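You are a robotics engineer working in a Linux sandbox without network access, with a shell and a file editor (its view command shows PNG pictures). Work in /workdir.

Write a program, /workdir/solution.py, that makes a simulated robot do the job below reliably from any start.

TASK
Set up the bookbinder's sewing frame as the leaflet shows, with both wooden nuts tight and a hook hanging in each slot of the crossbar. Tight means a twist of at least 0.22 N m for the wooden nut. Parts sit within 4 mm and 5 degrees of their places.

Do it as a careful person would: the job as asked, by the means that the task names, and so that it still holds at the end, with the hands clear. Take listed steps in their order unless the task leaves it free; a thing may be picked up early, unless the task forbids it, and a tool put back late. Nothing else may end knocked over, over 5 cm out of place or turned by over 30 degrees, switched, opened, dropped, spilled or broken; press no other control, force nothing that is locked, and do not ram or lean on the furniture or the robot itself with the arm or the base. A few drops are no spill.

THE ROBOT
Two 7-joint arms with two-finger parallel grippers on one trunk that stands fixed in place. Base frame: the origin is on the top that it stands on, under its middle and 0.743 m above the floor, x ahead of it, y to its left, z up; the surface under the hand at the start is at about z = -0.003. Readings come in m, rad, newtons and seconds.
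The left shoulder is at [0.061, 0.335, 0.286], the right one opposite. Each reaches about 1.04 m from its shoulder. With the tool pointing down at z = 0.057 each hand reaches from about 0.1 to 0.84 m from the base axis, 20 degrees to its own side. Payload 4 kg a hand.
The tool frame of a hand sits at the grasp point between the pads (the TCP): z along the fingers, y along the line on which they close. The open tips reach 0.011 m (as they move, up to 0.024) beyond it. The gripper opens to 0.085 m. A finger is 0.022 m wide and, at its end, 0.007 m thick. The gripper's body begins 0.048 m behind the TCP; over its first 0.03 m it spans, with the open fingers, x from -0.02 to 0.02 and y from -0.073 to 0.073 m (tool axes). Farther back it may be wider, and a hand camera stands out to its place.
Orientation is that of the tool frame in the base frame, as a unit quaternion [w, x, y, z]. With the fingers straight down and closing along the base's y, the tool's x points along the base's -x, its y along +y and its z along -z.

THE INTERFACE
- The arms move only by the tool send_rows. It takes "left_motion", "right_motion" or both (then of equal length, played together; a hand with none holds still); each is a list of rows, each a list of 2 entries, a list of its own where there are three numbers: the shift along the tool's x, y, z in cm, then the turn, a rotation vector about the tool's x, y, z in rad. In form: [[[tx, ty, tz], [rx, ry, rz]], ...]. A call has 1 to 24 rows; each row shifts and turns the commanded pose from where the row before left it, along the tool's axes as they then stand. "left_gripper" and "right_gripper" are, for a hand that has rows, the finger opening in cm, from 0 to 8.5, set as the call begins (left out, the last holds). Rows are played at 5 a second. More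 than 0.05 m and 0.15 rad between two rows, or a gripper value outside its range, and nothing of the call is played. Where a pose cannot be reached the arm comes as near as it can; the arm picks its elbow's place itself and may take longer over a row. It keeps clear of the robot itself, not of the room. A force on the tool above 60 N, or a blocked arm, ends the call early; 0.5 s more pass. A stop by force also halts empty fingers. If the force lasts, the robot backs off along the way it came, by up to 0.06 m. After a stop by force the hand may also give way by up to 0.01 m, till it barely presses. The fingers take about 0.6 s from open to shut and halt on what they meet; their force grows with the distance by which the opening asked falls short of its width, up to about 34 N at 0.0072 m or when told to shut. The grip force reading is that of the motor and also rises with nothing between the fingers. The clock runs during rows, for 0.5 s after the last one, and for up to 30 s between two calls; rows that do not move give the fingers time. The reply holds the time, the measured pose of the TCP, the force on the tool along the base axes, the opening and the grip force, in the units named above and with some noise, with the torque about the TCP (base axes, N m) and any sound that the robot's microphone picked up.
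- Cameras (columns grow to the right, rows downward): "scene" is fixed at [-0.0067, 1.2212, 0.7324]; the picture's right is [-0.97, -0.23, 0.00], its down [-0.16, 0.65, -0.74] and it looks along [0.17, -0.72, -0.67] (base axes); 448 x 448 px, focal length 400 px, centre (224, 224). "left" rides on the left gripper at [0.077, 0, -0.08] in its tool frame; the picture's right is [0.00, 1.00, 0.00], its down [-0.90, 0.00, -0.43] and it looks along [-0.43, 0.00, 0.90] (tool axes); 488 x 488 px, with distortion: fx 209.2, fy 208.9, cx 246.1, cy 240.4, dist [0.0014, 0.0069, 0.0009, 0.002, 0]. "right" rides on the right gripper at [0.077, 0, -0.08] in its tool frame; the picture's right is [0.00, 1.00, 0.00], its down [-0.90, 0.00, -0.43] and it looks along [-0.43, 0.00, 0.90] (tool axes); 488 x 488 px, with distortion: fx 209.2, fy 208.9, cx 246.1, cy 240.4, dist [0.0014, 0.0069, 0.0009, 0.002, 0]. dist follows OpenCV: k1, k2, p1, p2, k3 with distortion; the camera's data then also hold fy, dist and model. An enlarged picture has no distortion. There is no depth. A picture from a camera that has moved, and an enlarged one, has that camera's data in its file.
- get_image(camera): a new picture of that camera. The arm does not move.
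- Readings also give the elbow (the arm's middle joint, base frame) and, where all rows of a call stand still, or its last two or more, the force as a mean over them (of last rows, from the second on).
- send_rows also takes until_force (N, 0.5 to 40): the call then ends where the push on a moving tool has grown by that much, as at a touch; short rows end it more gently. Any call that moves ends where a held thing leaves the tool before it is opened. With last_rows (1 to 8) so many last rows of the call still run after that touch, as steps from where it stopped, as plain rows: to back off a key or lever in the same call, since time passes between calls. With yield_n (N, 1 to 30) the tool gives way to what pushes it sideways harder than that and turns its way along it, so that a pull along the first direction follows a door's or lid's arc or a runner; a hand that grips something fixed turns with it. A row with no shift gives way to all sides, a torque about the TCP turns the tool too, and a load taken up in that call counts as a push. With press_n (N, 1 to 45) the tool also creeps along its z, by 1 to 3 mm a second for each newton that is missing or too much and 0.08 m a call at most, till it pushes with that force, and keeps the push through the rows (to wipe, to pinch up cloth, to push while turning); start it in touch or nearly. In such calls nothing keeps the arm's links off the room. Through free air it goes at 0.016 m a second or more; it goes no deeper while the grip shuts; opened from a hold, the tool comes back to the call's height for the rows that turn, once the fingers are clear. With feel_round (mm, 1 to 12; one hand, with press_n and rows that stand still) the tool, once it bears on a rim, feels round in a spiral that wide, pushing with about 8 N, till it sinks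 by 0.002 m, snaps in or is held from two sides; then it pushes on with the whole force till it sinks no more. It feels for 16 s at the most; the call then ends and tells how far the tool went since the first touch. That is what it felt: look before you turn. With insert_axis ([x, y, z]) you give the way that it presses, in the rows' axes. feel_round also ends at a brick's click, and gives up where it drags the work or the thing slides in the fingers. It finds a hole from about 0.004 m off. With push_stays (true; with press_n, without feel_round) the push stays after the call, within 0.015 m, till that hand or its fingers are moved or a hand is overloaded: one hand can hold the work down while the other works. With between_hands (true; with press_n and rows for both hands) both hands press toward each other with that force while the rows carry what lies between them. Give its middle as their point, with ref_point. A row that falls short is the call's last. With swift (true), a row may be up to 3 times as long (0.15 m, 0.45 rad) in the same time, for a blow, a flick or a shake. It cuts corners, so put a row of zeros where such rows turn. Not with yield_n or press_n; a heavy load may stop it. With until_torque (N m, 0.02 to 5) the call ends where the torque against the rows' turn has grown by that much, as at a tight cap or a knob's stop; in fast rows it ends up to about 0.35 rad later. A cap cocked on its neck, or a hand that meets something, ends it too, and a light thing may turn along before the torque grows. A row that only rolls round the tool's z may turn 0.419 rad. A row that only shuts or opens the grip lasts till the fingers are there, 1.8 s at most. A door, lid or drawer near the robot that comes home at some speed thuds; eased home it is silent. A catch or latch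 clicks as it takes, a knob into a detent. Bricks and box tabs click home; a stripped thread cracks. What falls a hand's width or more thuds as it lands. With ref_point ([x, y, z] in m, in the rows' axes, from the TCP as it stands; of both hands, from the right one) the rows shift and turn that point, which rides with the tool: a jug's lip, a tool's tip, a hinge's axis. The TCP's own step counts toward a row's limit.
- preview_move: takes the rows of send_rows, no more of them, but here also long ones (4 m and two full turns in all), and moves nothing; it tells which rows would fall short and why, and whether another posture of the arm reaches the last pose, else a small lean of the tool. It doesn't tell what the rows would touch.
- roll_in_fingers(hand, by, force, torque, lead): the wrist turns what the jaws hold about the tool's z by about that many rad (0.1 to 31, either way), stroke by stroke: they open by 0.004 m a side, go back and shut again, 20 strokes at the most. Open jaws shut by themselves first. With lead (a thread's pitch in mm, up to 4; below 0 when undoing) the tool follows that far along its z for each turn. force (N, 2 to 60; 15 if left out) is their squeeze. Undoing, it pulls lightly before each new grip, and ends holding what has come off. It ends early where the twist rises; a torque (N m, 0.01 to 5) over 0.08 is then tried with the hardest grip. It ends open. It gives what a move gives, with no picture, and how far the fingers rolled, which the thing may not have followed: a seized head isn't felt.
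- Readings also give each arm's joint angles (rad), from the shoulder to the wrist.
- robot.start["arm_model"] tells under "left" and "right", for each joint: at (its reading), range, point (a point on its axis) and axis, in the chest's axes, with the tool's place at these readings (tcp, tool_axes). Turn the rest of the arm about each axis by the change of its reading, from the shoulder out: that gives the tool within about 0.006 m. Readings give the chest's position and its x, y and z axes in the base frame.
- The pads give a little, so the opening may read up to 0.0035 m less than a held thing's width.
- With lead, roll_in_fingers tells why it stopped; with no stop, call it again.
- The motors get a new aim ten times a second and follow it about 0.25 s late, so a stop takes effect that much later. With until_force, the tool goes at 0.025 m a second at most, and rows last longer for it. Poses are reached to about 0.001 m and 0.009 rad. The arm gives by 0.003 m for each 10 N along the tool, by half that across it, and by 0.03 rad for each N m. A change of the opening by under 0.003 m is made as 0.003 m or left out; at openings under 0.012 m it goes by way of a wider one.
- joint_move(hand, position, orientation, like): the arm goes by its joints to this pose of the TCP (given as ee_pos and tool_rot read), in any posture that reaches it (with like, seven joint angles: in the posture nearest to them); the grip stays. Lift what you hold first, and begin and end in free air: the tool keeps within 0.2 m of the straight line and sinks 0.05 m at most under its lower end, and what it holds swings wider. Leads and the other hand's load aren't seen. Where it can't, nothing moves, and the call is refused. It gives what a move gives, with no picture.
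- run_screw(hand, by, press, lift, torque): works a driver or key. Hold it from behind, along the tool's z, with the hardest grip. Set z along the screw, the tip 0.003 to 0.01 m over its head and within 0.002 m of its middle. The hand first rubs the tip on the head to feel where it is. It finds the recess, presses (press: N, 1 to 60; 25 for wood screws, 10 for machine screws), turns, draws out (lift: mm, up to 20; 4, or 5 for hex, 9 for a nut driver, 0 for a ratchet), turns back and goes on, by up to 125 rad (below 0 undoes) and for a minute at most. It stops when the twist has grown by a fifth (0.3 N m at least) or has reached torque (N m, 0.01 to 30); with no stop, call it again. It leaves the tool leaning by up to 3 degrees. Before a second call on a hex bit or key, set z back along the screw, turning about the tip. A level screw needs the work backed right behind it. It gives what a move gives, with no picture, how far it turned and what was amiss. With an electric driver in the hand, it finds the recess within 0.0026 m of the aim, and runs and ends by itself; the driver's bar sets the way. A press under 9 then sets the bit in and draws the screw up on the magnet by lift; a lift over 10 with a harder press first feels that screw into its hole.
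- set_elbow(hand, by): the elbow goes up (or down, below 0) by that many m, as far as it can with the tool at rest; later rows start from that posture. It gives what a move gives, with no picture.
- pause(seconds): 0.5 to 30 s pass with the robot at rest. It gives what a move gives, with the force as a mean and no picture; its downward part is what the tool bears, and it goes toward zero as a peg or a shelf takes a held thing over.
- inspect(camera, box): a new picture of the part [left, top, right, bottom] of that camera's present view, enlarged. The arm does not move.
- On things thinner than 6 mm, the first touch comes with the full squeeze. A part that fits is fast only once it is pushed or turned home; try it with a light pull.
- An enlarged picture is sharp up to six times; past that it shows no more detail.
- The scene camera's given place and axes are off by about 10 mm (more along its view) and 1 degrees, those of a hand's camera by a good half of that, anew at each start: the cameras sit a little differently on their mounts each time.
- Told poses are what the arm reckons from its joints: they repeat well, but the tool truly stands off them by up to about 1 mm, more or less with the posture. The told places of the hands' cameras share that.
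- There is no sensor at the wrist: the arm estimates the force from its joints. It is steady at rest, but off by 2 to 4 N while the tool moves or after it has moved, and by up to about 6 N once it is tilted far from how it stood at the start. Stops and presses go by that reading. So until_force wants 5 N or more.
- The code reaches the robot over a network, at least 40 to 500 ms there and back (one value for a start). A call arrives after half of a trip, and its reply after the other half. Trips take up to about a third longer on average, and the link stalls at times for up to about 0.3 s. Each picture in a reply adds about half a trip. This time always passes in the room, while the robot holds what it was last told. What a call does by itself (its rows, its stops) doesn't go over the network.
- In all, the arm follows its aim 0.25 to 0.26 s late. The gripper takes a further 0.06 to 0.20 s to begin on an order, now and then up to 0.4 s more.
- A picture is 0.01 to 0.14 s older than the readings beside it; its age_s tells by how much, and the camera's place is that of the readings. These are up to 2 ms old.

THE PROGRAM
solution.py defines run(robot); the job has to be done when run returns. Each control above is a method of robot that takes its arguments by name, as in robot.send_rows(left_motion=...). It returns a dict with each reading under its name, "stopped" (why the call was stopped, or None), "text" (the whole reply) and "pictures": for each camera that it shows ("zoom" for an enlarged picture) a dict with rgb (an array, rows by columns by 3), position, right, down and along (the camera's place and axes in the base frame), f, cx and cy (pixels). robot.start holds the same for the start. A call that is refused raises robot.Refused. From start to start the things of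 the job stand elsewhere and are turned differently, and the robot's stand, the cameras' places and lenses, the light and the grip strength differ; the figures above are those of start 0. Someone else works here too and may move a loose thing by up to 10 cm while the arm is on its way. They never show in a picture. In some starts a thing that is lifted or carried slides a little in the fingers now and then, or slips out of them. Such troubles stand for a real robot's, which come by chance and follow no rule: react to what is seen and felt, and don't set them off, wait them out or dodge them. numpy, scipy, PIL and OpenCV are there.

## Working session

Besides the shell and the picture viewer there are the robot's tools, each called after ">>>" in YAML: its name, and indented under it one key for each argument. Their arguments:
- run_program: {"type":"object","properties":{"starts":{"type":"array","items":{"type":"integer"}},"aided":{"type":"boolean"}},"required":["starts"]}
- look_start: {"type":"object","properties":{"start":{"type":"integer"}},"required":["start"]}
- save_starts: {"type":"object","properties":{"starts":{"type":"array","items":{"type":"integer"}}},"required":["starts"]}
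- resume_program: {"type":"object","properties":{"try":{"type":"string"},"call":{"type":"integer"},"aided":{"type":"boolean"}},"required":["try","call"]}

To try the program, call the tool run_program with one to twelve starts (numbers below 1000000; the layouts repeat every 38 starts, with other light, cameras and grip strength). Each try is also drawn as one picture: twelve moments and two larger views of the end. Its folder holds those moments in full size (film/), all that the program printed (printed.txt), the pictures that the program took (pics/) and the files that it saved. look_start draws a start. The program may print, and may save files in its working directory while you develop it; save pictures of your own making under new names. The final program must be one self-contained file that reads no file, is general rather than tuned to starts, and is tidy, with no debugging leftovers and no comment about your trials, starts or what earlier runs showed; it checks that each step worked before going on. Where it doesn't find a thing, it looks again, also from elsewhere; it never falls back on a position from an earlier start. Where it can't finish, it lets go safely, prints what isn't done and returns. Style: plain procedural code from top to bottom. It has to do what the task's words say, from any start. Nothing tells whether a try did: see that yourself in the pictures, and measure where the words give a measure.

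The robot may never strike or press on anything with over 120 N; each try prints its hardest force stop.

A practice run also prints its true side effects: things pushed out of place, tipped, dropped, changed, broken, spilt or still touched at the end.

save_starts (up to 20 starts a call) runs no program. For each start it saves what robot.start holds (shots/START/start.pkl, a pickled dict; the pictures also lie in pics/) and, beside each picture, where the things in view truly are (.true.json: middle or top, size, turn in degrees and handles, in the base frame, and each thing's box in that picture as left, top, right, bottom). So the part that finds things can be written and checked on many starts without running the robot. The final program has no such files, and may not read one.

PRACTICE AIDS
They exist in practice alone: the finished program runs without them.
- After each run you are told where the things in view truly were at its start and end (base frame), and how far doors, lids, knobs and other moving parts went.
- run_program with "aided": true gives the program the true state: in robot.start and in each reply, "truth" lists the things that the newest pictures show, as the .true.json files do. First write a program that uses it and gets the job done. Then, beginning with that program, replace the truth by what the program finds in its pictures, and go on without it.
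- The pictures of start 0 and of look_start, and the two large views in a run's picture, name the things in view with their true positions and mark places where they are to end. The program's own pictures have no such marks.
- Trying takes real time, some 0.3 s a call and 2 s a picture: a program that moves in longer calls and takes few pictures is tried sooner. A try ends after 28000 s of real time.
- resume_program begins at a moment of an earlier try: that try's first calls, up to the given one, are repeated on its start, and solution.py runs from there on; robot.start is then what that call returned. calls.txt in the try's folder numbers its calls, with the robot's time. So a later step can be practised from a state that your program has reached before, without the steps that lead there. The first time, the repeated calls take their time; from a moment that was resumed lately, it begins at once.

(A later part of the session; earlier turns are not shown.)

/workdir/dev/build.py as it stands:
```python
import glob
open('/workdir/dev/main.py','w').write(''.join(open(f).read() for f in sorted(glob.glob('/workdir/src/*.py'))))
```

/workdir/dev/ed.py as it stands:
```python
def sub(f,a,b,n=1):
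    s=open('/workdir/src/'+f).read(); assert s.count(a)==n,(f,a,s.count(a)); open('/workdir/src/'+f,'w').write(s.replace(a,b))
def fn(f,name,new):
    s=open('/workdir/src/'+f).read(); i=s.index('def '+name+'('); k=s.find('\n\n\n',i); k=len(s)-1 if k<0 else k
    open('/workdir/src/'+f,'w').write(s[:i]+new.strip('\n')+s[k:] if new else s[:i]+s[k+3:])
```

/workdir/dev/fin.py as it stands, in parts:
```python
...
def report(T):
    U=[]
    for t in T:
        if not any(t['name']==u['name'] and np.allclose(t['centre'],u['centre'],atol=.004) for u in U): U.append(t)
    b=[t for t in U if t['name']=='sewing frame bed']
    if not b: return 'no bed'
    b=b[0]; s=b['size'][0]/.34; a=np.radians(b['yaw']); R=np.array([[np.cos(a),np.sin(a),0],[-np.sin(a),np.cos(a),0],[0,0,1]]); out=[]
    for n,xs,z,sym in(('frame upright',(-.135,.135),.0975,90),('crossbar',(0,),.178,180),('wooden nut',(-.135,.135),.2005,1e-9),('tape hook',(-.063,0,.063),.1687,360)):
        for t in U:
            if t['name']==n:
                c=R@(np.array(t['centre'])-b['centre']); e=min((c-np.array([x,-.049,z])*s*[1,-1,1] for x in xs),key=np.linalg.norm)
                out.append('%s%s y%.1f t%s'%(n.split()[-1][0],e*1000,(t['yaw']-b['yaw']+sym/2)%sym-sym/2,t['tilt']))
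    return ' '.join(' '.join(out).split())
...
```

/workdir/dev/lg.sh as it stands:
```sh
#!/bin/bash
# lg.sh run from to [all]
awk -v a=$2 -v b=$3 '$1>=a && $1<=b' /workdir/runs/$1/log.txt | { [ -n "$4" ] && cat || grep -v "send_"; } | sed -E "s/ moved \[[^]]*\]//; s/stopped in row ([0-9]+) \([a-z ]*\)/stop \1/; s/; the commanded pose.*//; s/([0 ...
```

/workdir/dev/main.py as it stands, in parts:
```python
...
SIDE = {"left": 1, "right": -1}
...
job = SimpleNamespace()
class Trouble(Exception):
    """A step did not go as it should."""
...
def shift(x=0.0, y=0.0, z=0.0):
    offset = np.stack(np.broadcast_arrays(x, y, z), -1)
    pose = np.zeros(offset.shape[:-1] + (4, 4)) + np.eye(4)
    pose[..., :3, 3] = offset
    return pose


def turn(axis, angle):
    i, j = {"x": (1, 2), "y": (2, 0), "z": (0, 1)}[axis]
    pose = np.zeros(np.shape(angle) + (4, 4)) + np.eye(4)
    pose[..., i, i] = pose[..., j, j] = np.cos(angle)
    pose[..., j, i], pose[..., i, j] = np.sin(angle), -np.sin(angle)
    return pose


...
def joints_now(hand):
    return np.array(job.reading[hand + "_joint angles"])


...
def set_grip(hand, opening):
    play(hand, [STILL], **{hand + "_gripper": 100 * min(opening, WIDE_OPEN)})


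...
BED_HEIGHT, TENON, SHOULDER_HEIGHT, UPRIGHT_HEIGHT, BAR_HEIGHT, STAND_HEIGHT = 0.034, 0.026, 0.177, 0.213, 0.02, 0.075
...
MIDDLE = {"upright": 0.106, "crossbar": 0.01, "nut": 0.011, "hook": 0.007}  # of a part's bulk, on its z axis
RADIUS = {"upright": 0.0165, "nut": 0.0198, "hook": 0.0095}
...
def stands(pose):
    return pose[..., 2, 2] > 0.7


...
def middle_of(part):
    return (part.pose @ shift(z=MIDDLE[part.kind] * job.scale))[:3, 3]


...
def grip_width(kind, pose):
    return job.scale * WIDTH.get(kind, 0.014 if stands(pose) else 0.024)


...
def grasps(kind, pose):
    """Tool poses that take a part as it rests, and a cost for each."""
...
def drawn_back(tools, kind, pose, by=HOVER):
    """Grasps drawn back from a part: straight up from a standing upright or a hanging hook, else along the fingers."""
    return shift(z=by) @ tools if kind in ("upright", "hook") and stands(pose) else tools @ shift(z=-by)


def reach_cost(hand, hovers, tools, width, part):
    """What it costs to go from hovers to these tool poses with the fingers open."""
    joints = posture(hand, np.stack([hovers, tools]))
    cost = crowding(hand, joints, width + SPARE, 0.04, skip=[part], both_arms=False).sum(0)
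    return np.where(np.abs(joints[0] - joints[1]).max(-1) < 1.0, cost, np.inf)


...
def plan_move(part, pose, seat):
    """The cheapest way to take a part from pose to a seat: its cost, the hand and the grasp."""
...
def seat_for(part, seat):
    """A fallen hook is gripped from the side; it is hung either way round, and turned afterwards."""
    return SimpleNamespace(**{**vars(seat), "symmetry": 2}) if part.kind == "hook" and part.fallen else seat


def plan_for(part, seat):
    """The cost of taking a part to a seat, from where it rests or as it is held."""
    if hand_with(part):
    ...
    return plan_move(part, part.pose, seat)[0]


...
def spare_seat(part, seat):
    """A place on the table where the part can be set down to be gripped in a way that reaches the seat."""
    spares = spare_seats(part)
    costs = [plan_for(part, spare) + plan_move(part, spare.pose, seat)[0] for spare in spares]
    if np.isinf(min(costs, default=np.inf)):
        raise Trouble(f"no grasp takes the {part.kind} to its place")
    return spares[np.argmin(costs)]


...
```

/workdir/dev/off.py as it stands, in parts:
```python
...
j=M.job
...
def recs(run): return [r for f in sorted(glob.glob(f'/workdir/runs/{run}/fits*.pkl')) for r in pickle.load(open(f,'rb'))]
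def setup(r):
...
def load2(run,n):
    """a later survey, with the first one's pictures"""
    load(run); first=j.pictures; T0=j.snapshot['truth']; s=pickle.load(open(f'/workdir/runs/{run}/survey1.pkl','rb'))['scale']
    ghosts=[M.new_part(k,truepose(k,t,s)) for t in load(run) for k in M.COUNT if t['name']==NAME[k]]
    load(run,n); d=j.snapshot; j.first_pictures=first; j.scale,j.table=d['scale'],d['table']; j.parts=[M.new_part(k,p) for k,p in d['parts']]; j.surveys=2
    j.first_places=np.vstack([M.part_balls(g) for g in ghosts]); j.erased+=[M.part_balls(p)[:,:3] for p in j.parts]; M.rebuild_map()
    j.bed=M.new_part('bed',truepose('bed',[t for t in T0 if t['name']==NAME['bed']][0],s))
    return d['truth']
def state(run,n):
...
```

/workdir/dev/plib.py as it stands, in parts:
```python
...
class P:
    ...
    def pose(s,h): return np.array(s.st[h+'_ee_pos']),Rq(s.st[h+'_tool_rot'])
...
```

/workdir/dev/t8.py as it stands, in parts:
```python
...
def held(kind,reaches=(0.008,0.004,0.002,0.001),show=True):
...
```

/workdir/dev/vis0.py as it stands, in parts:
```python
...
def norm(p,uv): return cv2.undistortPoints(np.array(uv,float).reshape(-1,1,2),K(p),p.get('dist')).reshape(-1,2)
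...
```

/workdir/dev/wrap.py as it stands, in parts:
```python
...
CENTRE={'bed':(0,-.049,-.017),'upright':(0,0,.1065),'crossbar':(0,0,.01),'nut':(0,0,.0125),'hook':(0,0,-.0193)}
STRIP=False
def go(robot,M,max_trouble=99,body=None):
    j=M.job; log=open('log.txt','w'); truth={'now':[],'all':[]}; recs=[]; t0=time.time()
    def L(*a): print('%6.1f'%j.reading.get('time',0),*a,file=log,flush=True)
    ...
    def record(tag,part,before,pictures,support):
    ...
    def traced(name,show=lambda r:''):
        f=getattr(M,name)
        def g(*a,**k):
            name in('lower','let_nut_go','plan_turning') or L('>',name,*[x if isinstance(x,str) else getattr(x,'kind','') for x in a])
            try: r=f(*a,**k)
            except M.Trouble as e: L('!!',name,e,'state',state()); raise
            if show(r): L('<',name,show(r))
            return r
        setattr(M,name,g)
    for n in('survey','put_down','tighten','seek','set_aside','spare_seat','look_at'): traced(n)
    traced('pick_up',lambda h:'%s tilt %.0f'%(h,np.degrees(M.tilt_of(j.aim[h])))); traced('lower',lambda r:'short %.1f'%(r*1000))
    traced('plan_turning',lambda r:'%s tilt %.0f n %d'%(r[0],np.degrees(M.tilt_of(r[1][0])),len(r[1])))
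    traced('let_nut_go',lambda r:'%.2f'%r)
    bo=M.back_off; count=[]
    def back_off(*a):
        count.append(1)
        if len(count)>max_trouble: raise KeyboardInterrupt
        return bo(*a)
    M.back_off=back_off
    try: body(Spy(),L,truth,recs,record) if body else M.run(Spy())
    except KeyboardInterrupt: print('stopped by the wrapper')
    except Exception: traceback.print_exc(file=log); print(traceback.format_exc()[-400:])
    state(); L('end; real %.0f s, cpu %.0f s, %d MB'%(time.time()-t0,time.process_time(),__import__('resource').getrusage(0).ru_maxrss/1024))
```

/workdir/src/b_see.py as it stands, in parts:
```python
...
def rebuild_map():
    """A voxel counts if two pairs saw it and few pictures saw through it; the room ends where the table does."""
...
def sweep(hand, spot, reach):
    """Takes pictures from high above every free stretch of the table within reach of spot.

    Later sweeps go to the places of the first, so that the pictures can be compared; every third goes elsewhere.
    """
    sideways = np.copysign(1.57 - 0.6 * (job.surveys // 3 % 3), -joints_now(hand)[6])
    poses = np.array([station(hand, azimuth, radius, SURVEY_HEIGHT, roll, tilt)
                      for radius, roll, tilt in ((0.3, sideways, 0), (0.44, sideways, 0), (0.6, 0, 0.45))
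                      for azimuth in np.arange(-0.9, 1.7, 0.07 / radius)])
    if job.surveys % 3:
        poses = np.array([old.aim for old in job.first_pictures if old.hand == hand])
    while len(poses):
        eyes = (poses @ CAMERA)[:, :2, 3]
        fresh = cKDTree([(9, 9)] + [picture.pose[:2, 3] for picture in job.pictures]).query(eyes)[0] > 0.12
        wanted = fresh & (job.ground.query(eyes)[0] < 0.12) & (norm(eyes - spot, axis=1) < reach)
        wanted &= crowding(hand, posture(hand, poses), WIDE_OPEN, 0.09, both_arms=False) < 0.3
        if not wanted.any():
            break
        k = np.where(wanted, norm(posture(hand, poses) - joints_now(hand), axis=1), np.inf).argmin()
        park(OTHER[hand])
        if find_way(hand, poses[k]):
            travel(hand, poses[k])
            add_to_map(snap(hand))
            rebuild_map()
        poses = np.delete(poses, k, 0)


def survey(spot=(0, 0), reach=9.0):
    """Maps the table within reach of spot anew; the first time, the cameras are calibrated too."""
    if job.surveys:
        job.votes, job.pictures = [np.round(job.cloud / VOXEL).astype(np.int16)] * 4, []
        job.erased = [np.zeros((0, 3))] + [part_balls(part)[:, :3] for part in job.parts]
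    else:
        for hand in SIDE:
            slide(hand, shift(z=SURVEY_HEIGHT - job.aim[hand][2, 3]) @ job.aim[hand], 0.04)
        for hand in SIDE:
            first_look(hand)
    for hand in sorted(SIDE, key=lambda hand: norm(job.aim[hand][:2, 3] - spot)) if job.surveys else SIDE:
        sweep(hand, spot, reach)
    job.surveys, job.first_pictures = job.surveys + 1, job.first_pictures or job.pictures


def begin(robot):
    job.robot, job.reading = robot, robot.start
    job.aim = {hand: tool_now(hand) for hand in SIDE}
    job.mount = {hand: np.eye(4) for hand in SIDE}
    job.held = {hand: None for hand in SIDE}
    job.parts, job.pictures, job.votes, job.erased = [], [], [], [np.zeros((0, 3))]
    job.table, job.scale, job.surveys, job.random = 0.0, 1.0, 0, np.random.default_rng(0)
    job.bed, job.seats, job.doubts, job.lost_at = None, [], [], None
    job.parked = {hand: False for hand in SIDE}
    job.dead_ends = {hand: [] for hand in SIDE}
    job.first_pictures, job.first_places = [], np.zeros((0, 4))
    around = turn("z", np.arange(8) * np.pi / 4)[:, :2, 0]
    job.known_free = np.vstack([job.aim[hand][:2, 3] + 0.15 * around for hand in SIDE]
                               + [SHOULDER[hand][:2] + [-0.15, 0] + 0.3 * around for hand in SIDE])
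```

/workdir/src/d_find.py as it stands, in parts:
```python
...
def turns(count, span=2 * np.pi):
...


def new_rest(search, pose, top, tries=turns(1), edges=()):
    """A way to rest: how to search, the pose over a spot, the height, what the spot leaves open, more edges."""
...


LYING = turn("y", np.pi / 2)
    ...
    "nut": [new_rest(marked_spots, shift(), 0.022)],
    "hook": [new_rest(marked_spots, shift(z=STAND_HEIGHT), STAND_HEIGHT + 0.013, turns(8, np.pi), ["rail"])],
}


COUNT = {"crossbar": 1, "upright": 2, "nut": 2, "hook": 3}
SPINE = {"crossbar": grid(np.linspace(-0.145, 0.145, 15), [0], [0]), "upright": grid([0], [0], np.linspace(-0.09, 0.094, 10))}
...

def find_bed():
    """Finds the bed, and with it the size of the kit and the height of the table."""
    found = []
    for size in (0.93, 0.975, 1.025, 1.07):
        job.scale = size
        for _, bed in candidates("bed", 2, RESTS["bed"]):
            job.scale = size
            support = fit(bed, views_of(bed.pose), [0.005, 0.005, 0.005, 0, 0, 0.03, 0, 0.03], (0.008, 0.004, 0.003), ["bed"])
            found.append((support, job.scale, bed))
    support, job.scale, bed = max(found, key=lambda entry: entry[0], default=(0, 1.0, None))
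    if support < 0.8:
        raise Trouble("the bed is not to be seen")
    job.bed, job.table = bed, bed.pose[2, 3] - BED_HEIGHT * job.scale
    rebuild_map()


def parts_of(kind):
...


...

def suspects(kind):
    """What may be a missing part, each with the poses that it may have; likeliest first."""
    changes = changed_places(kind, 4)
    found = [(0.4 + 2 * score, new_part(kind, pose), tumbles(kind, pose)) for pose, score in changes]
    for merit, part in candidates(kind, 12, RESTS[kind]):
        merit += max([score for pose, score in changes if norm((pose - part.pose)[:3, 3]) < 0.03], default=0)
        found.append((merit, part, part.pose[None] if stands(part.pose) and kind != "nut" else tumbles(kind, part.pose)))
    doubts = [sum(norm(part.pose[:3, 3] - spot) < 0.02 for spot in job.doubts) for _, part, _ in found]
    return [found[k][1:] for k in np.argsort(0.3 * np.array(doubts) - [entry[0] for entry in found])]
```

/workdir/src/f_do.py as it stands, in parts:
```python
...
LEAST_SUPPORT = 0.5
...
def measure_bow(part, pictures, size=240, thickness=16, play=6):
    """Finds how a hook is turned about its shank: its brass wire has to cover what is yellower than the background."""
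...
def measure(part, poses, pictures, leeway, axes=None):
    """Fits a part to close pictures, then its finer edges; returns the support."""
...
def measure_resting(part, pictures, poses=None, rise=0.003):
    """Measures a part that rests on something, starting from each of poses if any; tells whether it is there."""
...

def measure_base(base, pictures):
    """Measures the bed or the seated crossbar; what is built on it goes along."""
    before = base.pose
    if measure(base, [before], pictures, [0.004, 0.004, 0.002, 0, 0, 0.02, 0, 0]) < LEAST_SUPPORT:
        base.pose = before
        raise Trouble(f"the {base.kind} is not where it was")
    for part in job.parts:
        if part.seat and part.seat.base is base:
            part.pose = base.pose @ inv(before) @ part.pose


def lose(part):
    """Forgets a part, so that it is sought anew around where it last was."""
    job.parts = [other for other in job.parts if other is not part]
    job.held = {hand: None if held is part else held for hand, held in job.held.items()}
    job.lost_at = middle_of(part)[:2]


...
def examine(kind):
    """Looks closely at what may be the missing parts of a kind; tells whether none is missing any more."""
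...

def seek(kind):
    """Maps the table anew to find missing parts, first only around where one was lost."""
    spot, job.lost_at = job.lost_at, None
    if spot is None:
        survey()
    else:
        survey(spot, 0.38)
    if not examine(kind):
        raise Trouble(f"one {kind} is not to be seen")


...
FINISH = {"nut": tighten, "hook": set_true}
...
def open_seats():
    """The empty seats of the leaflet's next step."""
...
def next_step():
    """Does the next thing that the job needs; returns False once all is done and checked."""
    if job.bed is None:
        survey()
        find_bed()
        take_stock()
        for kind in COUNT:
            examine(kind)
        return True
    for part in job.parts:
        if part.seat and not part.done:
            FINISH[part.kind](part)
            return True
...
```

```bash
cd /workdir/dev; python - <<'E'
from ed import *
sub('b_see.py','''    Later sweeps go to the places of the first, so that the pictures can be compared; every third goes elsewhere.
    """
    sideways = np.copysign(1.57 - 0.6 * (job.surveys // 3 % 3), -joints_now(hand)[6])
''','''    Later sweeps go to the places of the first, so that the pictures can be compared; after two in vain, elsewhere.
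    """
    sideways = np.copysign(1.57 - 0.6 * ((job.in_vain + 1) // 3 % 3), -joints_now(hand)[6])
''')
sub('b_see.py','    if job.surveys % 3:\n','    if job.first_pictures and job.in_vain % 3 < 2:\n')
sub('b_see.py','    if job.surveys:\n','    if job.first_pictures:\n')
sub('b_see.py','if job.surveys else SIDE','if job.first_pictures else SIDE')
sub('b_see.py','job.surveys, job.first_pictures = job.surveys + 1,','job.in_vain, job.first_pictures = job.in_vain + 1,')
sub('b_see.py','job.table, job.scale, job.surveys, job.random','job.table, job.scale, job.in_vain, job.random')
sub('b_see.py','job.bed, job.seats, job.doubts, job.lost_at = None, [], [], None','job.bed, job.bed_missed, job.doubts, job.lost_at = None, False, [], None')
sub('d_find.py','''STAND_HEIGHT + 0.013, turns(8, np.pi), ["rail"])],
}


''','''STAND_HEIGHT + 0.013, turns(8, np.pi), ["rail"]),
             new_rest(marked_spots, shift(-MIDDLE["hook"], 0, RADIUS["hook"]) @ LYING, 0.012, turns(16), ["shank"])],
}
''')
sub('d_find.py','''    job.bed, job.table = bed, bed.pose[2, 3] - BED_HEIGHT * job.scale
    rebuild_map()
''','''    job.bed, job.table = job.bed or bed, bed.pose[2, 3] - BED_HEIGHT * job.scale
    relocate(job.bed, bed.pose)
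    rebuild_map()
''')
sub('d_find.py','''def find_bed():''','''def relocate(base, pose):
    """Gives a part a new pose; what is built on it goes along."""
    for part in job.parts:
        if part.seat and part.seat.base is base:
            relocate(part, pose @ inv(base.pose) @ part.pose)
    base.pose = pose


def find_bed():''')
sub('d_find.py','''    doubts = [sum(norm(part.pose[:3, 3] - spot) < 0.02 for spot in job.doubts) for _, part, _ in found]
    return [found[k][1:] for k in np.argsort(0.3 * np.array(doubts) - [entry[0] for entry in found])]
''','''    return [entry[1:] for entry in sorted(found, key=lambda entry: unlikeliness(entry[1]) - entry[0])]
''')
sub('d_find.py','''def suspects(kind):''','''def unlikeliness(part):
    """Counts against a suspect that its place was looked at before, or is far from where a part was lost."""
    away = 0 if job.lost_at is None else max(norm(middle_of(part)[:2] - job.lost_at) - 0.2, 0)
    return 0.5 * away + 0.3 * sum(norm(part.pose[:3, 3] - spot) < 0.02 for spot in job.doubts)


def suspects(kind):''')
fn('f_do.py','measure_base','''
def measure_base(base, pictures):
    """Measures the bed or the seated crossbar."""
    before = base.pose
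    support = measure(base, [before], pictures, [0.004, 0.004, 0.002, 0, 0, 0.02, 0, 0])
    after, base.pose = base.pose, before
    if support < LEAST_SUPPORT:
        job.bed_missed = base is job.bed
        raise Trouble(f"the {base.kind} is not where it was")
    relocate(base, after)
''')
fn('f_do.py','seek','''
def seek(kind):
    """Maps the table anew to find missing parts, first only around where one was lost."""
    if job.lost_at is None or job.in_vain:
        survey()
    else:
        survey(job.lost_at, 0.38)
    if not examine(kind):
        raise Trouble(f"one {kind} is not to be seen")
''')
sub('f_do.py','    job.lost_at = middle_of(part)[:2]\n','    job.lost_at, job.in_vain = middle_of(part)[:2], 0\n')
sub('f_do.py','''    if job.bed is None:
        survey()
''','''    if job.bed is None or job.bed_missed:
        job.bed_missed = False
        survey()
''')
E
sed -i 's/j.surveys=2/j.in_vain=1/' off.py; grep -n "surveys\|job.seats" ../src/*.py; python build.py
python - <<'E'
s=open('/workdir/dev/wrap.py').read()
s=s.replace("for n in('survey','put_down','tighten','seek','set_aside','spare_seat','look_at'): traced(n)","for n in('survey','put_down','tighten','seek','set_aside','spare_seat','look_at','set_true','reach_for'): traced(n)\n    M.FINISH.update(nut=M.tighten,hook=M.set_true); mb=M.measure_bow\n    def measure_bow(part,pictures):\n        b=part.pose; mb(part,pictures)\n        if part.seat: record('side',part,b,pictures,1)\n    M.measure_bow=measure_bow")
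s=s.replace("    state(); L('end;","    if truth['now']: import fin; L('FINAL',fin.report(truth['now']))\n    state(); L('end;")
open('/workdir/dev/wrap.py','w').write(s)
s=open('/workdir/dev/fin.py').read().replace('-.049,z','-.05,z').replace('.0975,90','.0968,90').replace('.178,180','.177,180').replace('.2005','.1995').replace('.1687','.1672'); open('/workdir/dev/fin.py','w').write(s)
E
cat > p7.py <<'E'
from off import *
from numpy.linalg import norm,inv
for run,n in(('029_start29',1),('029_start34',6),('029_start15',1),('029_start13',0)):
    state(run,n); print('==',run)
    for p in j.parts: p.fallen=not M.stands(p.pose)
    seats=M.open_seats()
    for part in M.parts_of(seats[0].kind):
        if part.seat or not part.fallen: continue
        if '15' in run: part.pose=part.pose@M.shift(z=-.04)@M.turn('x',np.pi)
        picks,costs=M.grasps(part.kind,part.pose); w=M.grip_width(part.kind,part.pose)
        for hand in M.SIDE:
            rc=M.reach_cost(hand,M.drawn_back(picks,part.kind,part.pose),picks,w,part); print(hand,'reach',' '.join('%.0f'%x if x<99 else '.' for x in rc+costs))
        for seat in seats:
            seat=M.seat_for(part,seat); c=M.plan_for(part,seat); print('direct',c); t=time.time()
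            if np.isinf(c):
                try: s=M.spare_seat(part,seat); print('spare',s.pose[:3,3],M.plan_for(part,s),M.plan_move(part,s.pose,seat)[:2],time.time()-t)
                except M.Trouble as e: print(e)
r=[r for r in recs('029_start15') if r['kind']=='hook' and r['tag']=='rest'][-1]; part,pics=setup(r); part.pose=r['after']
print(M.measure_resting(part,pics),part.pose[:3,3],part.pose[:3,2],part.pose[:3,0])
E
python p7.py
```

```text
== 029_start29
left reach . . . . . 2 1 1 1 1 2 2 2 3 1 1 1 1 1 1 2 . . . . . . . . . 4 3 3 3 2 2 2 5 . . 6 3 3 3 3 3 3 3 3 7 . .
right reach . . . . . 2 1 1 1 1 1 1 1 2 1 1 1 1 1 1 1 1 4 . . . . . . . 4 3 3 3 3 3 2 . . . 5 3 3 3 3 3 3 3 3 7 . .
direct 6.919521990994729
== 029_start34
left reach . . . . . . . . . . . . . . . . . . . . . . . . . . . 3 3 3 3 4 5 7 . . . . . . . . . . 7 6 5 . . . . .
right reach . . . . . . . . . . . . . . . . . . . . . . . . . . 3 3 3 3 3 4 5 7 10 . . . . . . . . 10 7 5 4 3 3 3 3 3
direct inf
spare [0.3634 0.6218 0.0064] 3.297438286259385 (6.414097036554372, 'left') 3.5255823135375977
direct inf
spare [0.4546 0.7341 0.0064] 3.2974382862593883 (6.436422079970056, 'left') 3.596158981323242
left reach . . 8 6 5 6 8 . . . . . . . . . . . . . 8 6 6 7 . . . . . . . . 7 . . . . . . . . . . . . . . 6 . . . .
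right reach . . . . . . . . . . . . . . . . . . . . . . . . . . . . . . . . . . . . . . . . . . . . . . . . . . . .
direct inf
spare [0.4868 0.7104 0.0064] 6.954608491952521 (6.781787174392771, 'left') 2.9123713970184326
direct inf
spare [0.4911 0.7167 0.0064] 6.954608491952534 (6.702299793872001, 'left') 2.9373676776885986
== 029_start15
left reach . . . . . . . . . . . . . . . . . . . . . . . . . . . . . . . . . . . . . . . . . . 3 . . . . . . . . .
right reach . . . . . . . . . . . . . . . . . . . . . . . . . . . . . . . . . . . . . 3 4 . 3 3 3 . . . . . . . . .
direct inf
spare [ 0.1032 -0.7668  0.0044] 3.508983130080575 (6.240060302067495, 'right') 3.6333365440368652
== 029_start13
left reach . . . . . . . . . . . . . . . . . . . . . . . . . . . . 4 . . . . . . . . . . . . . . . . . . . . . . . . . . . . . . . . . . . . . . . . . . . . . . . . .
right reach . . 2 2 3 8 . . . . . . . . . . . . . . 8 4 2 2 2 . . . 3 2 2 3 . . . . . . . . . . . . . . 4 3 2 2 2 3 . . . 4 3 4 5 . . . . . . . . . . . . 5 4 3 3 3 4 .
direct inf
spare [ 0.0828 -0.703   0.0117] 4.732661765342013 (2.557262160286358, 'right') 5.182736396789551
True [ 0.3979 -0.1043  0.0373] [ 0.9995 -0.0137  0.0285] [-0.0176 -0.9899  0.1403]
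```

```bash
cd /workdir/dev; python - <<'E'
from ed import *
sub('e_plan.py','''    costs = [plan_for(part, spare) + plan_move(part, spare.pose, seat)[0] for spare in spares]
''','''    costs = [plan_for(part, spare) + plan_move(part, spare.pose, seat)[0] + 4 * norm((spare.pose - part.pose)[:2, 3])
             for spare in spares]
''')
s=open('/workdir/dev/wrap.py').read()
s=s.replace("STRIP=False\n","STRIP=False\nDROP={}\n")
s=s.replace("    bo=M.back_off;","""    sw=M.swing; rnd=np.random.default_rng(int(1e4*robot.start['left_ee_pos'][0])+len(DROP))
    def swing(hand,*a):
        sw(hand,*a); p=j.held[hand]
        if p and DROP.get(p.kind,0)>0 and not p.fallen and rnd.random()<.45:
            DROP[p.kind]-=1; L('TEST DROP',p.kind,p.pose[:3,3]*1000); j.robot.send_rows(**{hand+'_motion':[M.STILL],hand+'_gripper':8.5}); M.set_grip(hand,0)
    M.swing=swing
    bo=M.back_off;""")
open('/workdir/dev/wrap.py','w').write(s)
E
python build.py; cat > ../solution.py <<'E'
import sys; sys.path.insert(0,'/workdir/dev')
import main as M, wrap
wrap.DROP={'hook':2}
def run(robot): wrap.go(robot,M,max_trouble=10)
E
python -m pyflakes main.py 2>&1 | head; rm -rf ../runs/01[0-3]* ../runs/00* ../runs/020* ../runs/021*
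```

```text
python3.13: No module named pyflakes
```

>>> run_program:
  starts: [0,1,2,3,5,13]
  aided: true

```text
start 0: the program ran to its end; ended at 1771 s after 1013 calls; force stops 0; side effects: sf hook2 is still touched; picture: runs/030_start0/film.png
truly, at the start (base frame, m): sewing frame bed middle [0.341, 0.372, 0.014], turned 169.0 degrees; frame upright middle [0.312, 0.546, 0.102], turned 53.0 degrees; frame upright middle [0.07, 0.58, 0.102], turned 114.0 degrees; crossbar middle [0.37, 0.646, 0.007], turned -4.0 degrees; tape hook middle [0.181, 0.187, 0.053], turned -103.0 degrees; tape hook middle [0.169, 0.134, 0.053], turned -103.0 degrees; tape hook middle [0.156, 0.081, 0.053], turned -103.0 degrees; wooden nut middle [0.195, 0.774, 0.009], turned 150.0 degrees; wooden nut middle [0.185, 0.896, 0.009], turned 32.0 degrees; letter o type middle [0.339, -0.04, 0.014], turned -93.0 degrees; letter a type middle [0.289, -0.037, 0.014], turned -93.0 degrees; letter p type middle [0.337, -0.085, 0.014], turned -93.0 degrees; letter e type middle [0.286, -0.082, 0.014], turned -93.0 degrees; hook stand middle [0.169, 0.134, 0.035], turned -103.0 degrees; letter r type middle [0.334, -0.129, 0.014], turned -93.0 degrees; letter g type middle [0.284, -0.127, 0.014], turned -93.0 degrees
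truly, at the end (base frame, m): sewing frame bed middle [0.341, 0.372, 0.014], turned 169.0 degrees; frame upright middle [0.201, 0.348, 0.11], turned -12.0 degrees; frame upright middle [0.462, 0.298, 0.11], turned 79.0 degrees; crossbar middle [0.332, 0.323, 0.189], turned -11.0 degrees; tape hook middle [0.394, 0.311, 0.18], turned 168.0 degrees; tape hook middle [0.33, 0.323, 0.18], turned 173.0 degrees; tape hook middle [0.271, 0.336, 0.281], turned -6.0 degrees; wooden nut middle [0.462, 0.298, 0.211], turned 91.0 degrees; wooden nut middle [0.201, 0.348, 0.211], turned 131.0 degrees; hook stand middle [0.169, 0.134, 0.035], turned -103.0 degrees
Trouble: the hook slipped out of the fingers
Trouble: the hook slipped out of the fingers
Trouble: the hook cannot reach its place as it is held
Trouble: no grasp takes the hook to its place
Trouble: no grasp takes the hook to its place
Trouble: no grasp takes the hook to its place
Trouble: no grasp takes the hook to its place
Trouble: no grasp takes the hook to its place
Trouble: no grasp takes the hook to its place
Trouble: no grasp takes the hook to its place
Trouble: no grasp takes the hook to its place
stopped by the wrapper

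start 1: the program ran to its end; ended at 1633 s after 832 calls; force stops 0; side effects: none; picture: runs/030_start1/film.png
truly, at the start (base frame, m): sewing frame bed middle [0.446, 0.291, 0.016], turned -90.0 degrees; frame upright middle [0.506, 0.59, 0.108], turned 124.0 degrees; frame upright middle [0.483, 0.702, 0.108], turned -6.0 degrees; crossbar middle [0.379, 0.528, 0.009], turned -5.0 degrees; tape hook middle [0.154, 0.023, 0.057], turned -77.0 degrees; tape hook middle [0.168, -0.032, 0.057], turned -77.0 degrees; wooden nut middle [0.215, 0.299, 0.011], turned -47.0 degrees; wooden nut middle [0.298, 0.812, 0.011], turned 15.0 degrees; upright stand middle [0.387, 0.655, 0.015], turned -95.0 degrees; leaflet middle [0.706, 0.297, 0.138], turned -95.0 degrees; letter o type middle [0.347, -0.173, 0.015], turned -95.0 degrees; hook stand middle [0.154, 0.023, 0.038], turned -77.0 degrees; letter a type middle [0.298, -0.169, 0.015], turned -95.0 degrees; letter p type middle [0.343, -0.216, 0.015], turned -95.0 degrees; letter e type middle [0.294, -0.212, 0.015], turned -95.0 degrees; letter r type middle [0.339, -0.26, 0.015], turned -95.0 degrees
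truly, at the end (base frame, m): sewing frame bed middle [0.446, 0.291, 0.016], turned -90.0 degrees; frame upright middle [0.498, 0.431, 0.116], turned -1.0 degrees; crossbar middle [0.497, 0.291, 0.199], turned -90.0 degrees; tape hook middle [0.498, 0.226, 0.189], turned -91.0 degrees; tape hook middle [0.497, 0.354, 0.189], turned -90.0 degrees; tape hook middle [0.496, 0.291, 0.189], turned -86.0 degrees; wooden nut middle [0.498, 0.431, 0.222], turned -123.0 degrees; wooden nut middle [0.497, 0.152, 0.222], turned -141.0 degrees; steel chase middle [0.289, -0.506, 0.007], turned -95.0 degrees; letter y type middle [0.332, -0.346, 0.015], turned -95.0 degrees; letter l type middle [0.283, -0.342, 0.015], turned -95.0 degrees; leaflet middle [0.601, -0.533, 0.138], turned -95.0 degrees
Trouble: the nut is not between the fingers
Trouble: the nut is not where it was
Trouble: the hook slipped out of the fingers
Trouble: no grasp takes the hook to its place

start 2: the program ran to its end; ended at 1836 s after 1021 calls; force stops 0; side effects: none; picture: runs/030_start2/film.png
truly, at the start (base frame, m): sewing frame bed middle [0.36, 0.453, 0.014], turned 147.0 degrees; frame upright middle [0.552, 0.66, 0.106], turned -45.0 degrees; frame upright middle [0.768, 0.562, 0.106], turned 57.0 degrees; crossbar middle [0.613, 0.526, 0.007], turned -38.0 degrees; tape hook middle [0.25, 0.183, 0.055], turned -103.0 degrees; tape hook middle [0.237, 0.127, 0.055], turned -103.0 degrees; tape hook middle [0.224, 0.071, 0.055], turned -103.0 degrees; wooden nut middle [0.746, 0.744, 0.009], turned -145.0 degrees; wooden nut middle [0.629, 0.403, 0.009], turned 153.0 degrees; hook stand middle [0.237, 0.127, 0.036], turned -103.0 degrees; upright stand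 middle [0.668, 0.643, 0.033], turned -128.0 degrees; leaflet middle [0.609, 0.131, 0.123], turned -128.0 degrees; letter o type middle [0.178, -0.023, 0.014], turned -128.0 degrees; letter a type middle [0.138, 0.009, 0.014], turned -128.0 degrees; letter p type middle [0.15, -0.058, 0.014], turned -128.0 degrees; letter e type middle [0.111, -0.026, 0.014], turned -128.0 degrees
truly, at the end (base frame, m): sewing frame bed middle [0.36, 0.453, 0.014], turned 148.0 degrees; frame upright middle [0.45, 0.334, 0.115], turned -34.0 degrees; frame upright middle [0.214, 0.485, 0.115], turned 57.0 degrees; crossbar middle [0.332, 0.41, 0.198], turned -33.0 degrees; tape hook middle [0.333, 0.41, 0.188], turned 149.0 degrees; tape hook middle [0.277, 0.445, 0.188], turned 147.0 degrees; tape hook middle [0.387, 0.376, 0.188], turned 150.0 degrees; wooden nut middle [0.45, 0.334, 0.221], turned 138.0 degrees; wooden nut middle [0.214, 0.485, 0.221], turned 122.0 degrees; leaflet middle [0.189, -0.465, 0.123], turned -128.0 degrees
Trouble: the hook slipped out of the fingers
Trouble: the hook slipped out of the fingers

start 3: the program ran to its end; ended at 1561 s after 848 calls; force stops 0; side effects: none; picture: runs/030_start3/film.png
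truly, at the start (base frame, m): sewing frame bed middle [0.291, 0.439, 0.01], turned 144.0 degrees; frame upright middle [0.583, 0.812, 0.099], turned 61.0 degrees; frame upright middle [0.503, 0.701, 0.099], turned 110.0 degrees; crossbar middle [0.442, 0.65, 0.003], turned 137.0 degrees; tape hook middle [0.19, 0.254, 0.05], turned -125.0 degrees; tape hook middle [0.159, 0.209, 0.05], turned -125.0 degrees; tape hook middle [0.128, 0.163, 0.05], turned -125.0 degrees; wooden nut middle [0.781, 0.594, 0.005], turned 162.0 degrees; wooden nut middle [0.658, 0.373, 0.005], turned -162.0 degrees; letter o type middle [0.181, -0.017, 0.012], turned -129.0 degrees; letter a type middle [0.139, 0.018, 0.012], turned -129.0 degrees; letter p type middle [0.15, -0.055, 0.012], turned -129.0 degrees; hook stand middle [0.159, 0.209, 0.031], turned -125.0 degrees; letter e type middle [0.108, -0.02, 0.012], turned -129.0 degrees; upright stand middle [0.673, 0.637, 0.009], turned -129.0 degrees; letter r type middle [0.12, -0.093, 0.012], turned -129.0 degrees
truly, at the end (base frame, m): sewing frame bed middle [0.291, 0.439, 0.01], turned 144.0 degrees; frame upright middle [0.152, 0.479, 0.107], turned 53.0 degrees; frame upright middle [0.37, 0.319, 0.107], turned 54.0 degrees; crossbar middle [0.261, 0.398, 0.187], turned 144.0 degrees; tape hook middle [0.21, 0.435, 0.178], turned 143.0 degrees; tape hook middle [0.261, 0.398, 0.178], turned 143.0 degrees; tape hook middle [0.312, 0.362, 0.178], turned 146.0 degrees; wooden nut middle [0.152, 0.479, 0.21], turned 4.0 degrees; wooden nut middle [0.37, 0.319, 0.21], turned 51.0 degrees; leaflet middle [0.18, -0.464, 0.123], turned -129.0 degrees
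Trouble: the hook slipped out of the fingers
Trouble: the hook slipped out of the fingers

start 5: the program ran to its end; ended at 2447 s after 1233 calls; force stops 0; side effects: none; picture: runs/030_start5/film.png
truly, at the start (base frame, m): sewing frame bed middle [0.351, 0.447, 0.009], turned 65.0 degrees; frame upright middle [0.734, 0.511, 0.1], turned -15.0 degrees; frame upright middle [0.779, 0.706, 0.1], turned -133.0 degrees; crossbar middle [0.595, 0.531, 0.002], turned -38.0 degrees; tape hook middle [0.182, 0.227, 0.049], turned -120.0 degrees; tape hook middle [0.154, 0.178, 0.049], turned -120.0 degrees; tape hook middle [0.125, 0.129, 0.049], turned -120.0 degrees; wooden nut middle [0.471, 0.748, 0.004], turned 161.0 degrees; wooden nut middle [0.591, 0.716, 0.004], turned 99.0 degrees; upright stand middle [0.649, 0.648, 0.008], turned -128.0 degrees; leaflet middle [0.576, 0.185, 0.128], turned -113.0 degrees; letter o type middle [0.161, -0.021, 0.008], turned -128.0 degrees; letter p type middle [0.134, -0.055, 0.008], turned -128.0 degrees; letter a type middle [0.122, 0.01, 0.008], turned -128.0 degrees; hook stand middle [0.154, 0.178, 0.03], turned -120.0 degrees; letter r type middle [0.107, -0.09, 0.008], turned -128.0 degrees
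truly, at the end (base frame, m): sewing frame bed middle [0.351, 0.447, 0.009], turned 65.0 degrees; frame upright middle [0.245, 0.343, 0.109], turned -116.0 degrees; frame upright middle [0.364, 0.595, 0.109], turned -115.0 degrees; crossbar middle [0.305, 0.469, 0.191], turned -115.0 degrees; tape hook middle [0.277, 0.412, 0.181], turned 66.0 degrees; tape hook middle [0.304, 0.469, 0.181], turned 65.0 degrees; tape hook middle [0.332, 0.527, 0.181], turned 63.0 degrees; wooden nut middle [0.364, 0.595, 0.214], turned 5.0 degrees; wooden nut middle [0.245, 0.343, 0.214], turned -140.0 degrees; leaflet middle [0.175, -0.462, 0.128], turned -128.0 degrees
Trouble: one nut is not to be seen
Trouble: the right arm finds no free way
Trouble: the hook slipped out of the fingers
Trouble: the right arm was stopped: stopped (right hand): the arm was blocked; the commanded pose is now the measured one
Trouble: the hook slipped out of the fingers
Trouble: the hook slipped out of the fingers

start 13: the program ran to its end; ended at 2169 s after 1107 calls; force stops 0; side effects: none; picture: runs/030_start13/film.png
truly, at the start (base frame, m): sewing frame bed middle [0.312, -0.146, 0.012], turned -179.0 degrees; frame upright middle [0.086, 0.213, 0.011], turned 90.0 degrees; frame upright middle [0.389, 0.294, 0.099], turned -166.0 degrees; crossbar middle [0.329, 0.069, 0.005], turned 28.0 degrees; tape hook middle [0.269, -0.349, 0.05], turned -72.0 degrees; tape hook middle [0.286, -0.4, 0.05], turned -72.0 degrees; tape hook middle [0.302, -0.451, 0.05], turned -72.0 degrees; wooden nut middle [0.102, 0.133, 0.007], turned 10.0 degrees; wooden nut middle [0.337, 0.43, 0.007], turned -165.0 degrees; leaflet middle [0.616, 0.014, 0.135], turned -91.0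 degrees; hook stand middle [0.286, -0.4, 0.032], turned -72.0 degrees; upright stand middle [0.247, 0.262, 0.011], turned -90.0 degrees; book middle [0.605, 0.352, 0.034], turned -90.0 degrees; book middle [0.605, 0.352, 0.008], turned -94.0 degrees; letter o type middle [0.322, -0.549, 0.012], turned -91.0 degrees
truly, at the end (base frame, m): sewing frame bed middle [0.312, -0.145, 0.012], turned -179.0 degrees; frame upright middle [0.18, -0.196, 0.107], turned -179.0 degrees; frame upright middle [0.445, -0.192, 0.107], turned -179.0 degrees; crossbar middle [0.313, -0.194, 0.185], turned 1.0 degrees; tape hook middle [0.221, -0.16, 0.035], turned 103.0 degrees; tape hook middle [0.376, -0.194, 0.176], turned -179.0 degrees; tape hook middle [0.251, -0.196, 0.176], turned 7.0 degrees; wooden nut middle [0.445, -0.192, 0.208], turned 93.0 degrees; wooden nut middle [0.18, -0.196, 0.208], turned 173.0 degrees; hook stand middle [0.286, -0.4, 0.032], turned -72.0 degrees; letter a type middle [0.272, -0.548, 0.012], turned -91.0 degrees; letter o type middle [0.322, -0.549, 0.012], turned -91.0 degrees
Trouble: the nut is not to be seen in the fingers
Trouble: the nut is not to be seen in the fingers
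Trouble: the nut is not to be seen in the fingers
Trouble: the hook slipped out of the fingers
Trouble: the hook is not between the fingers
Trouble: the hook is not where it was
Trouble: one hook is not to be seen
Trouble: no grasp takes the hook to its place
Trouble: no grasp takes the hook to its place
Trouble: no grasp takes the hook to its place
Trouble: no grasp takes the hook to its place
stopped by the wrapper
```

```bash
cd /workdir/dev; grep -h FINAL ../runs/030*/log.txt | cut -c1-260; t=$(grep -m1 "pick_up hook" ../runs/030_start0/log.txt | awk '{print $1}'); ./lg.sh 030_start0 $t 1720 | grep -v "base crossbar" | cut -c1-130
```

```text
1770.7 FINAL u[-0.6 0.9 0.3] y-1.0 t0 u[0.5 0.1 0.3] y0.0 t0 c[-0.5 0.4 0.1] y0.0 t0 n[ 0.5 0.1 -0.2] y-0.0 t0 n[-0.6 0.9 -0.2] y0.0 t0 h[-1.4 0.4 0.8] y-1.0 t0 h[1.4 0.8 0.8] y4.0 t0 h[ -0.4 -0.7 101.8] y-175.0 t1
1633.0 FINAL u[-0.4 -0.6 0.1] y-1.0 t0 u[-0.6 0.4 0.1] y-1.0 t0 c[ 0. -0.6 0.3] y0.0 t0 n[-0.6 0.4 0. ] y0.0 t0 n[-0.4 -0.6 0. ] y0.0 t0 h[-0. 0.4 0.4] y-1.0 t0 h[ 2. -0.6 0.4] y0.0 t0 h[ 0. -1.6 0.4] y4.0 t0
2169.3 FINAL u[ 0.3 -0.4 -0.1] y0.0 t0 u[ 0.5 0.2 -0.1] y0.0 t0 c[-0.1 -0.1 -0.9] y0.0 t0 n[0.5 0.2 0. ] y-0.0 t0 n[ 0.3 -0.4 0. ] y-0.0 t0 h[ 29.4 -35.7 -141.2] y-78.0 t82 h[-1.2 1. -0.2] y0.0 t0 h[-0. 0.8 -0.2] y-174.0 t0
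1835.7 FINAL u[0.8 1.3 0.5] y-2.0 t0 u[ 0.6 -1.7 0.5] y-1.0 t0 c[ 1. -0.6 0.2] y-1.0 t0 n[ 0.8 1.3 -0.1] y0.0 t0 n[ 0.6 -1.7 -0.1] y-0.0 t0 h[ 0.1 -1.1 0.4] y1.0 t0 h[ 0.7 -1.1 0.4] y-1.0 t0 h[ 1.7 -0.9 0.4] y2.0 t0
1560.5 FINAL u[ 0.6 -0.8 -0.1] y-1.0 t0 u[ 1. 0.5 -0.1] y0.0 t0 c[ 0.2 0.7 -0.5] y0.0 t0 n[ 0.6 -0.8 -0.1] y0.0 t0 n[ 1. 0.5 -0.1] y0.0 t0 h[-0. 0.7 0.3] y-1.0 t0 h[0.2 0.7 0.3] y-1.0 t0 h[ 0.9 -0.2 0.3] y2.0 t0
2447.1 FINAL u[-0.1 0.6 0.4] y-1.0 t0 u[ 0.7 -0.7 0.4] y0.0 t0 c[ 0.5 -0.5 -0.2] y0.0 t0 n[ 0.7 -0.7 -0.4] y0.0 t0 n[-0.1 0.6 -0.4] y0.0 t0 h[ 1.9 0.8 -0.1] y1.0 t0 h[ 0.1 0.4 -0.1] y0.0 t0 h[-0.4 -0.4 -0.1] y-2.0 t0
 910.6 rest nut sup 0.71 at [200. 349. 211.] err [-0.8 0.9 -0. ] yaw 0.0 tilt 0.0/0
 910.6 > pick_up hook hook
 921.4 rest hook sup 0.90 at [156. 81. 53.] err [0.5 0.2 0.3] yaw -0.0 tilt 0.0/0
 928.1 rest hook sup 0.94 at [156. 81. 53.] err [0.2 0.2 0.3] yaw -0.7 tilt 0.0/0
 932.1 < pick_up left tilt -0
 932.1 > put_down left hook
 935.9 TEST DROP hook [311.6 194.4 261.1]
 938.7 !! put_down the hook slipped out of the fingers state 0
 942.4 > seek hook
 942.4 > survey 
1021.4 suspect 1 hook 42 at [399. 30. 5.] err [ 1.2 -24.8 -25.9] yaw -24.7 tilt 90.0/180
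1021.4 suspect 1 hook 42 at [398. 58. -19.] err [ -0.1 2.8 -50.5] yaw 88.3 tilt 0.0/180
1021.4 suspect 1 hook 42 at [348. -65. 10.] err [ -49.6 -119.6 -21.5] yaw -5.4 tilt 90.0/180
1021.4 > look_at hook 
1052.3 rest hook sup 0.74 at [399. 56. 32.] err [0.6 0.9 0.9] yaw -0.0 tilt 178.8/180
1052.3 > pick_up hook hook
1078.0 rest hook sup 0.88 at [169. 134. 53.] err [0. 0.1 0.1] yaw -0.1 tilt 0.0/0
1084.7 rest hook sup 0.95 at [169. 134. 53.] err [-0. 0.2 0.1] yaw 0.9 tilt 0.0/0
1089.0 < pick_up left tilt -9
1089.0 > put_down left hook
1092.2 TEST DROP hook [294.7 227.3 259.5]
1095.0 !! put_down the hook slipped out of the fingers state 1
1098.6 > seek hook
1098.6 > survey 
1164.5 suspect 2 hook 42 at [338. 216. 6.] err [-0.7 1. 2.4] yaw -89.0 tilt 90.0/82
1164.5 suspect 2 hook 42 at [361. 204. -20.] err [ 21.8 -11.2 -23.9] yaw 84.0 tilt 0.0/82
1164.5 suspect 2 hook 42 at [349. -66. 8.] err [ -49.4 -121.3 -22.6] yaw -4.6 tilt 90.0/180
1164.5 > look_at hook 
1192.0 rest hook sup 0.82 at [339. 215. 5.] err [ 0.5 -0. 1.1] yaw 0.2 tilt 83.1/82
1192.0 > pick_up hook hook
1213.2 rest hook sup 0.80 at [339. 214. 6.] err [ 0.3 -0.6 1.9] yaw -0.5 tilt 83.8/82
1220.6 rest hook sup 0.75 at [339. 214. 5.] err [ 0.4 -0.6 1.3] yaw -0.8 tilt 82.4/82
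1225.0 < pick_up right tilt 52
1225.0 > put_down right hook
1249.0 held hook sup 0.61 at [334. 326. 281.] err [ 0.8 -0.3 1. ] yaw -0.9 tilt 4.4/2
1262.1 < lower short 0.6
1272.1 rest hook sup 0.92 at [331. 323. 181.] err [ 0.5 -0.5 0.6] yaw -0.9 tilt 0.0/0
1272.1 > set_true hook
1282.5 rest hook sup 0.68 at [332. 322. 180.] err [ 1.2 -0.9 0.4] yaw -0.9 tilt 0.0/0
1282.5 side hook sup 1.00 at [332. 322. 180.] err [ 1.2 -0.9 0.4] yaw -2.9 tilt 0.0/0
1282.5 > reach_for hook
1282.5 < plan_turning left tilt -0 n 40
1298.5 rest hook sup 0.93 at [331. 323. 180.] err [ 0.2 0. -0.1] yaw -2.8 tilt 0.0/0
1327.5 rest hook sup 0.89 at [330. 325. 180.] err [-0.2 0.6 -0.4] yaw -2.8 tilt 0.0/0
1327.5 > set_true hook
1335.7 rest hook sup 0.71 at [330. 324. 180.] err [ 0.3 -0.2 0.2] yaw -2.8 tilt 0.0/0
1335.7 side hook sup 1.00 at [330. 324. 180.] err [ 0.3 -0.2 0.2] yaw -3.8 tilt 0.0/0
1335.7 > reach_for hook
1335.7 < plan_turning left tilt -0 n 40
1351.4 rest hook sup 0.91 at [330. 324. 180.] err [-0.4 0.4 -0.2] yaw -3.8 tilt 0.0/0
1381.5 rest hook sup 0.96 at [332. 323. 180.] err [ 0.1 -0.3 0.2] yaw -3.8 tilt 0.0/0
1381.5 > set_true hook
1394.4 rest hook sup 0.80 at [333. 324. 179.] err [ 0.5 0.5 -0.6] yaw -3.8 tilt 0.0/0
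1394.4 side hook sup 1.00 at [333. 324. 179.] err [ 0.5 0.5 -0.6] yaw 3.2 tilt 0.0/0
1394.4 > reach_for hook
1394.4 < plan_turning left tilt -0 n 40
1407.8 rest hook sup 0.93 at [332. 323. 180.] err [-0.1 -0. -0.4] yaw 3.2 tilt 0.0/0
1436.9 rest hook sup 0.92 at [330. 324. 179.] err [ 0.1 -0. -0.7] yaw 2.2 tilt 0.0/0
1436.9 > set_true hook
1449.3 rest hook sup 0.86 at [330. 325. 179.] err [-0.4 0.5 -0.6] yaw 2.2 tilt 0.0/0
1449.3 side hook sup 1.00 at [330. 325. 179.] err [-0.4 0.5 -0.6] yaw -3.8 tilt 0.0/0
1449.3 > reach_for hook
1449.3 < plan_turning left tilt -0 n 40
1469.1 rest hook sup 0.80 at [330. 324. 180.] err [ 0.3 -0.2 -0.3] yaw -3.8 tilt 0.0/0
1498.1 rest hook sup 0.86 at [330. 323. 180.] err [ 0.3 -0.3 0.2] yaw -3.7 tilt 0.0/0
1498.1 > set_true hook
1513.3 rest hook sup 0.82 at [330. 324. 179.] err [-0.3 0.5 -0.6] yaw -3.7 tilt 0.0/0
1513.3 side hook sup 1.00 at [330. 324. 179.] err [-0.3 0.5 -0.6] yaw -4.7 tilt 0.0/0
1513.3 > pick_up hook hook
1528.1 rest hook sup 0.91 at [181. 187. 53.] err [0.3 0.2 0.5] yaw -0.2 tilt 0.0/0
1535.8 rest hook sup 0.88 at [181. 187. 53.] err [ 0.3 -0.1 0.2] yaw 0.0 tilt 0.0/0
1542.4 rest hook sup 0.96 at [181. 187. 53.] err [ 0.3 -0.1 0.2] yaw 0.4 tilt 0.0/0
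1546.7 < pick_up left tilt -9
1546.7 > put_down left hook
1558.2 held hook sup 0.89 at [393. 312. 280.] err [0. 0. 0.3] yaw 0.4 tilt 0.2/0
1571.4 < lower short -0.4
1581.7 rest hook sup 0.94 at [392. 312. 180.] err [ 0.6 -0.1 -0.5] yaw 1.3 tilt 0.0/0
1581.7 > set_true hook
1581.7 > reach_for hook
1581.7 < plan_turning left tilt -0 n 40
1603.1 rest hook sup 0.93 at [391. 312. 180.] err [0.1 0.2 0.1] yaw 1.2 tilt 0.0/0
1632.6 rest hook sup 0.96 at [394. 312. 180.] err [ 0.2 0.6 -0.4] yaw 1.2 tilt 0.0/0
1632.6 > set_true hook
1632.6 > spare_seat hook hook
1632.6 > pick_up hook hook
1650.0 rest hook sup 0.91 at [398. 56. 32.] err [0.2 0.8 0.8] yaw -1.0 tilt 180.0/180
1657.2 rest hook sup 0.81 at [398. 55. 32.] err [-0.1 -0.1 0.8] yaw -11.0 tilt 180.0/180
1661.5 < pick_up left tilt 52
1661.5 > put_down left hook
1675.7 held hook sup 0.85 at [425. -11. 69.] err [0.7 0.5 1.4] yaw 49.7 tilt 95.0/90
1685.1 < lower short 8.7
1694.0 rest hook sup 0.86 at [421. -17. 3.] err [-0.4 0.3 -0.5] yaw 0.1 tilt 80.9/82
1694.0 > pick_up hook hook
1717.6 rest hook sup 0.72 at [421. -16. 4.] err [-0.4 0.9 0.5] yaw -0.4 tilt 82.0/82
```

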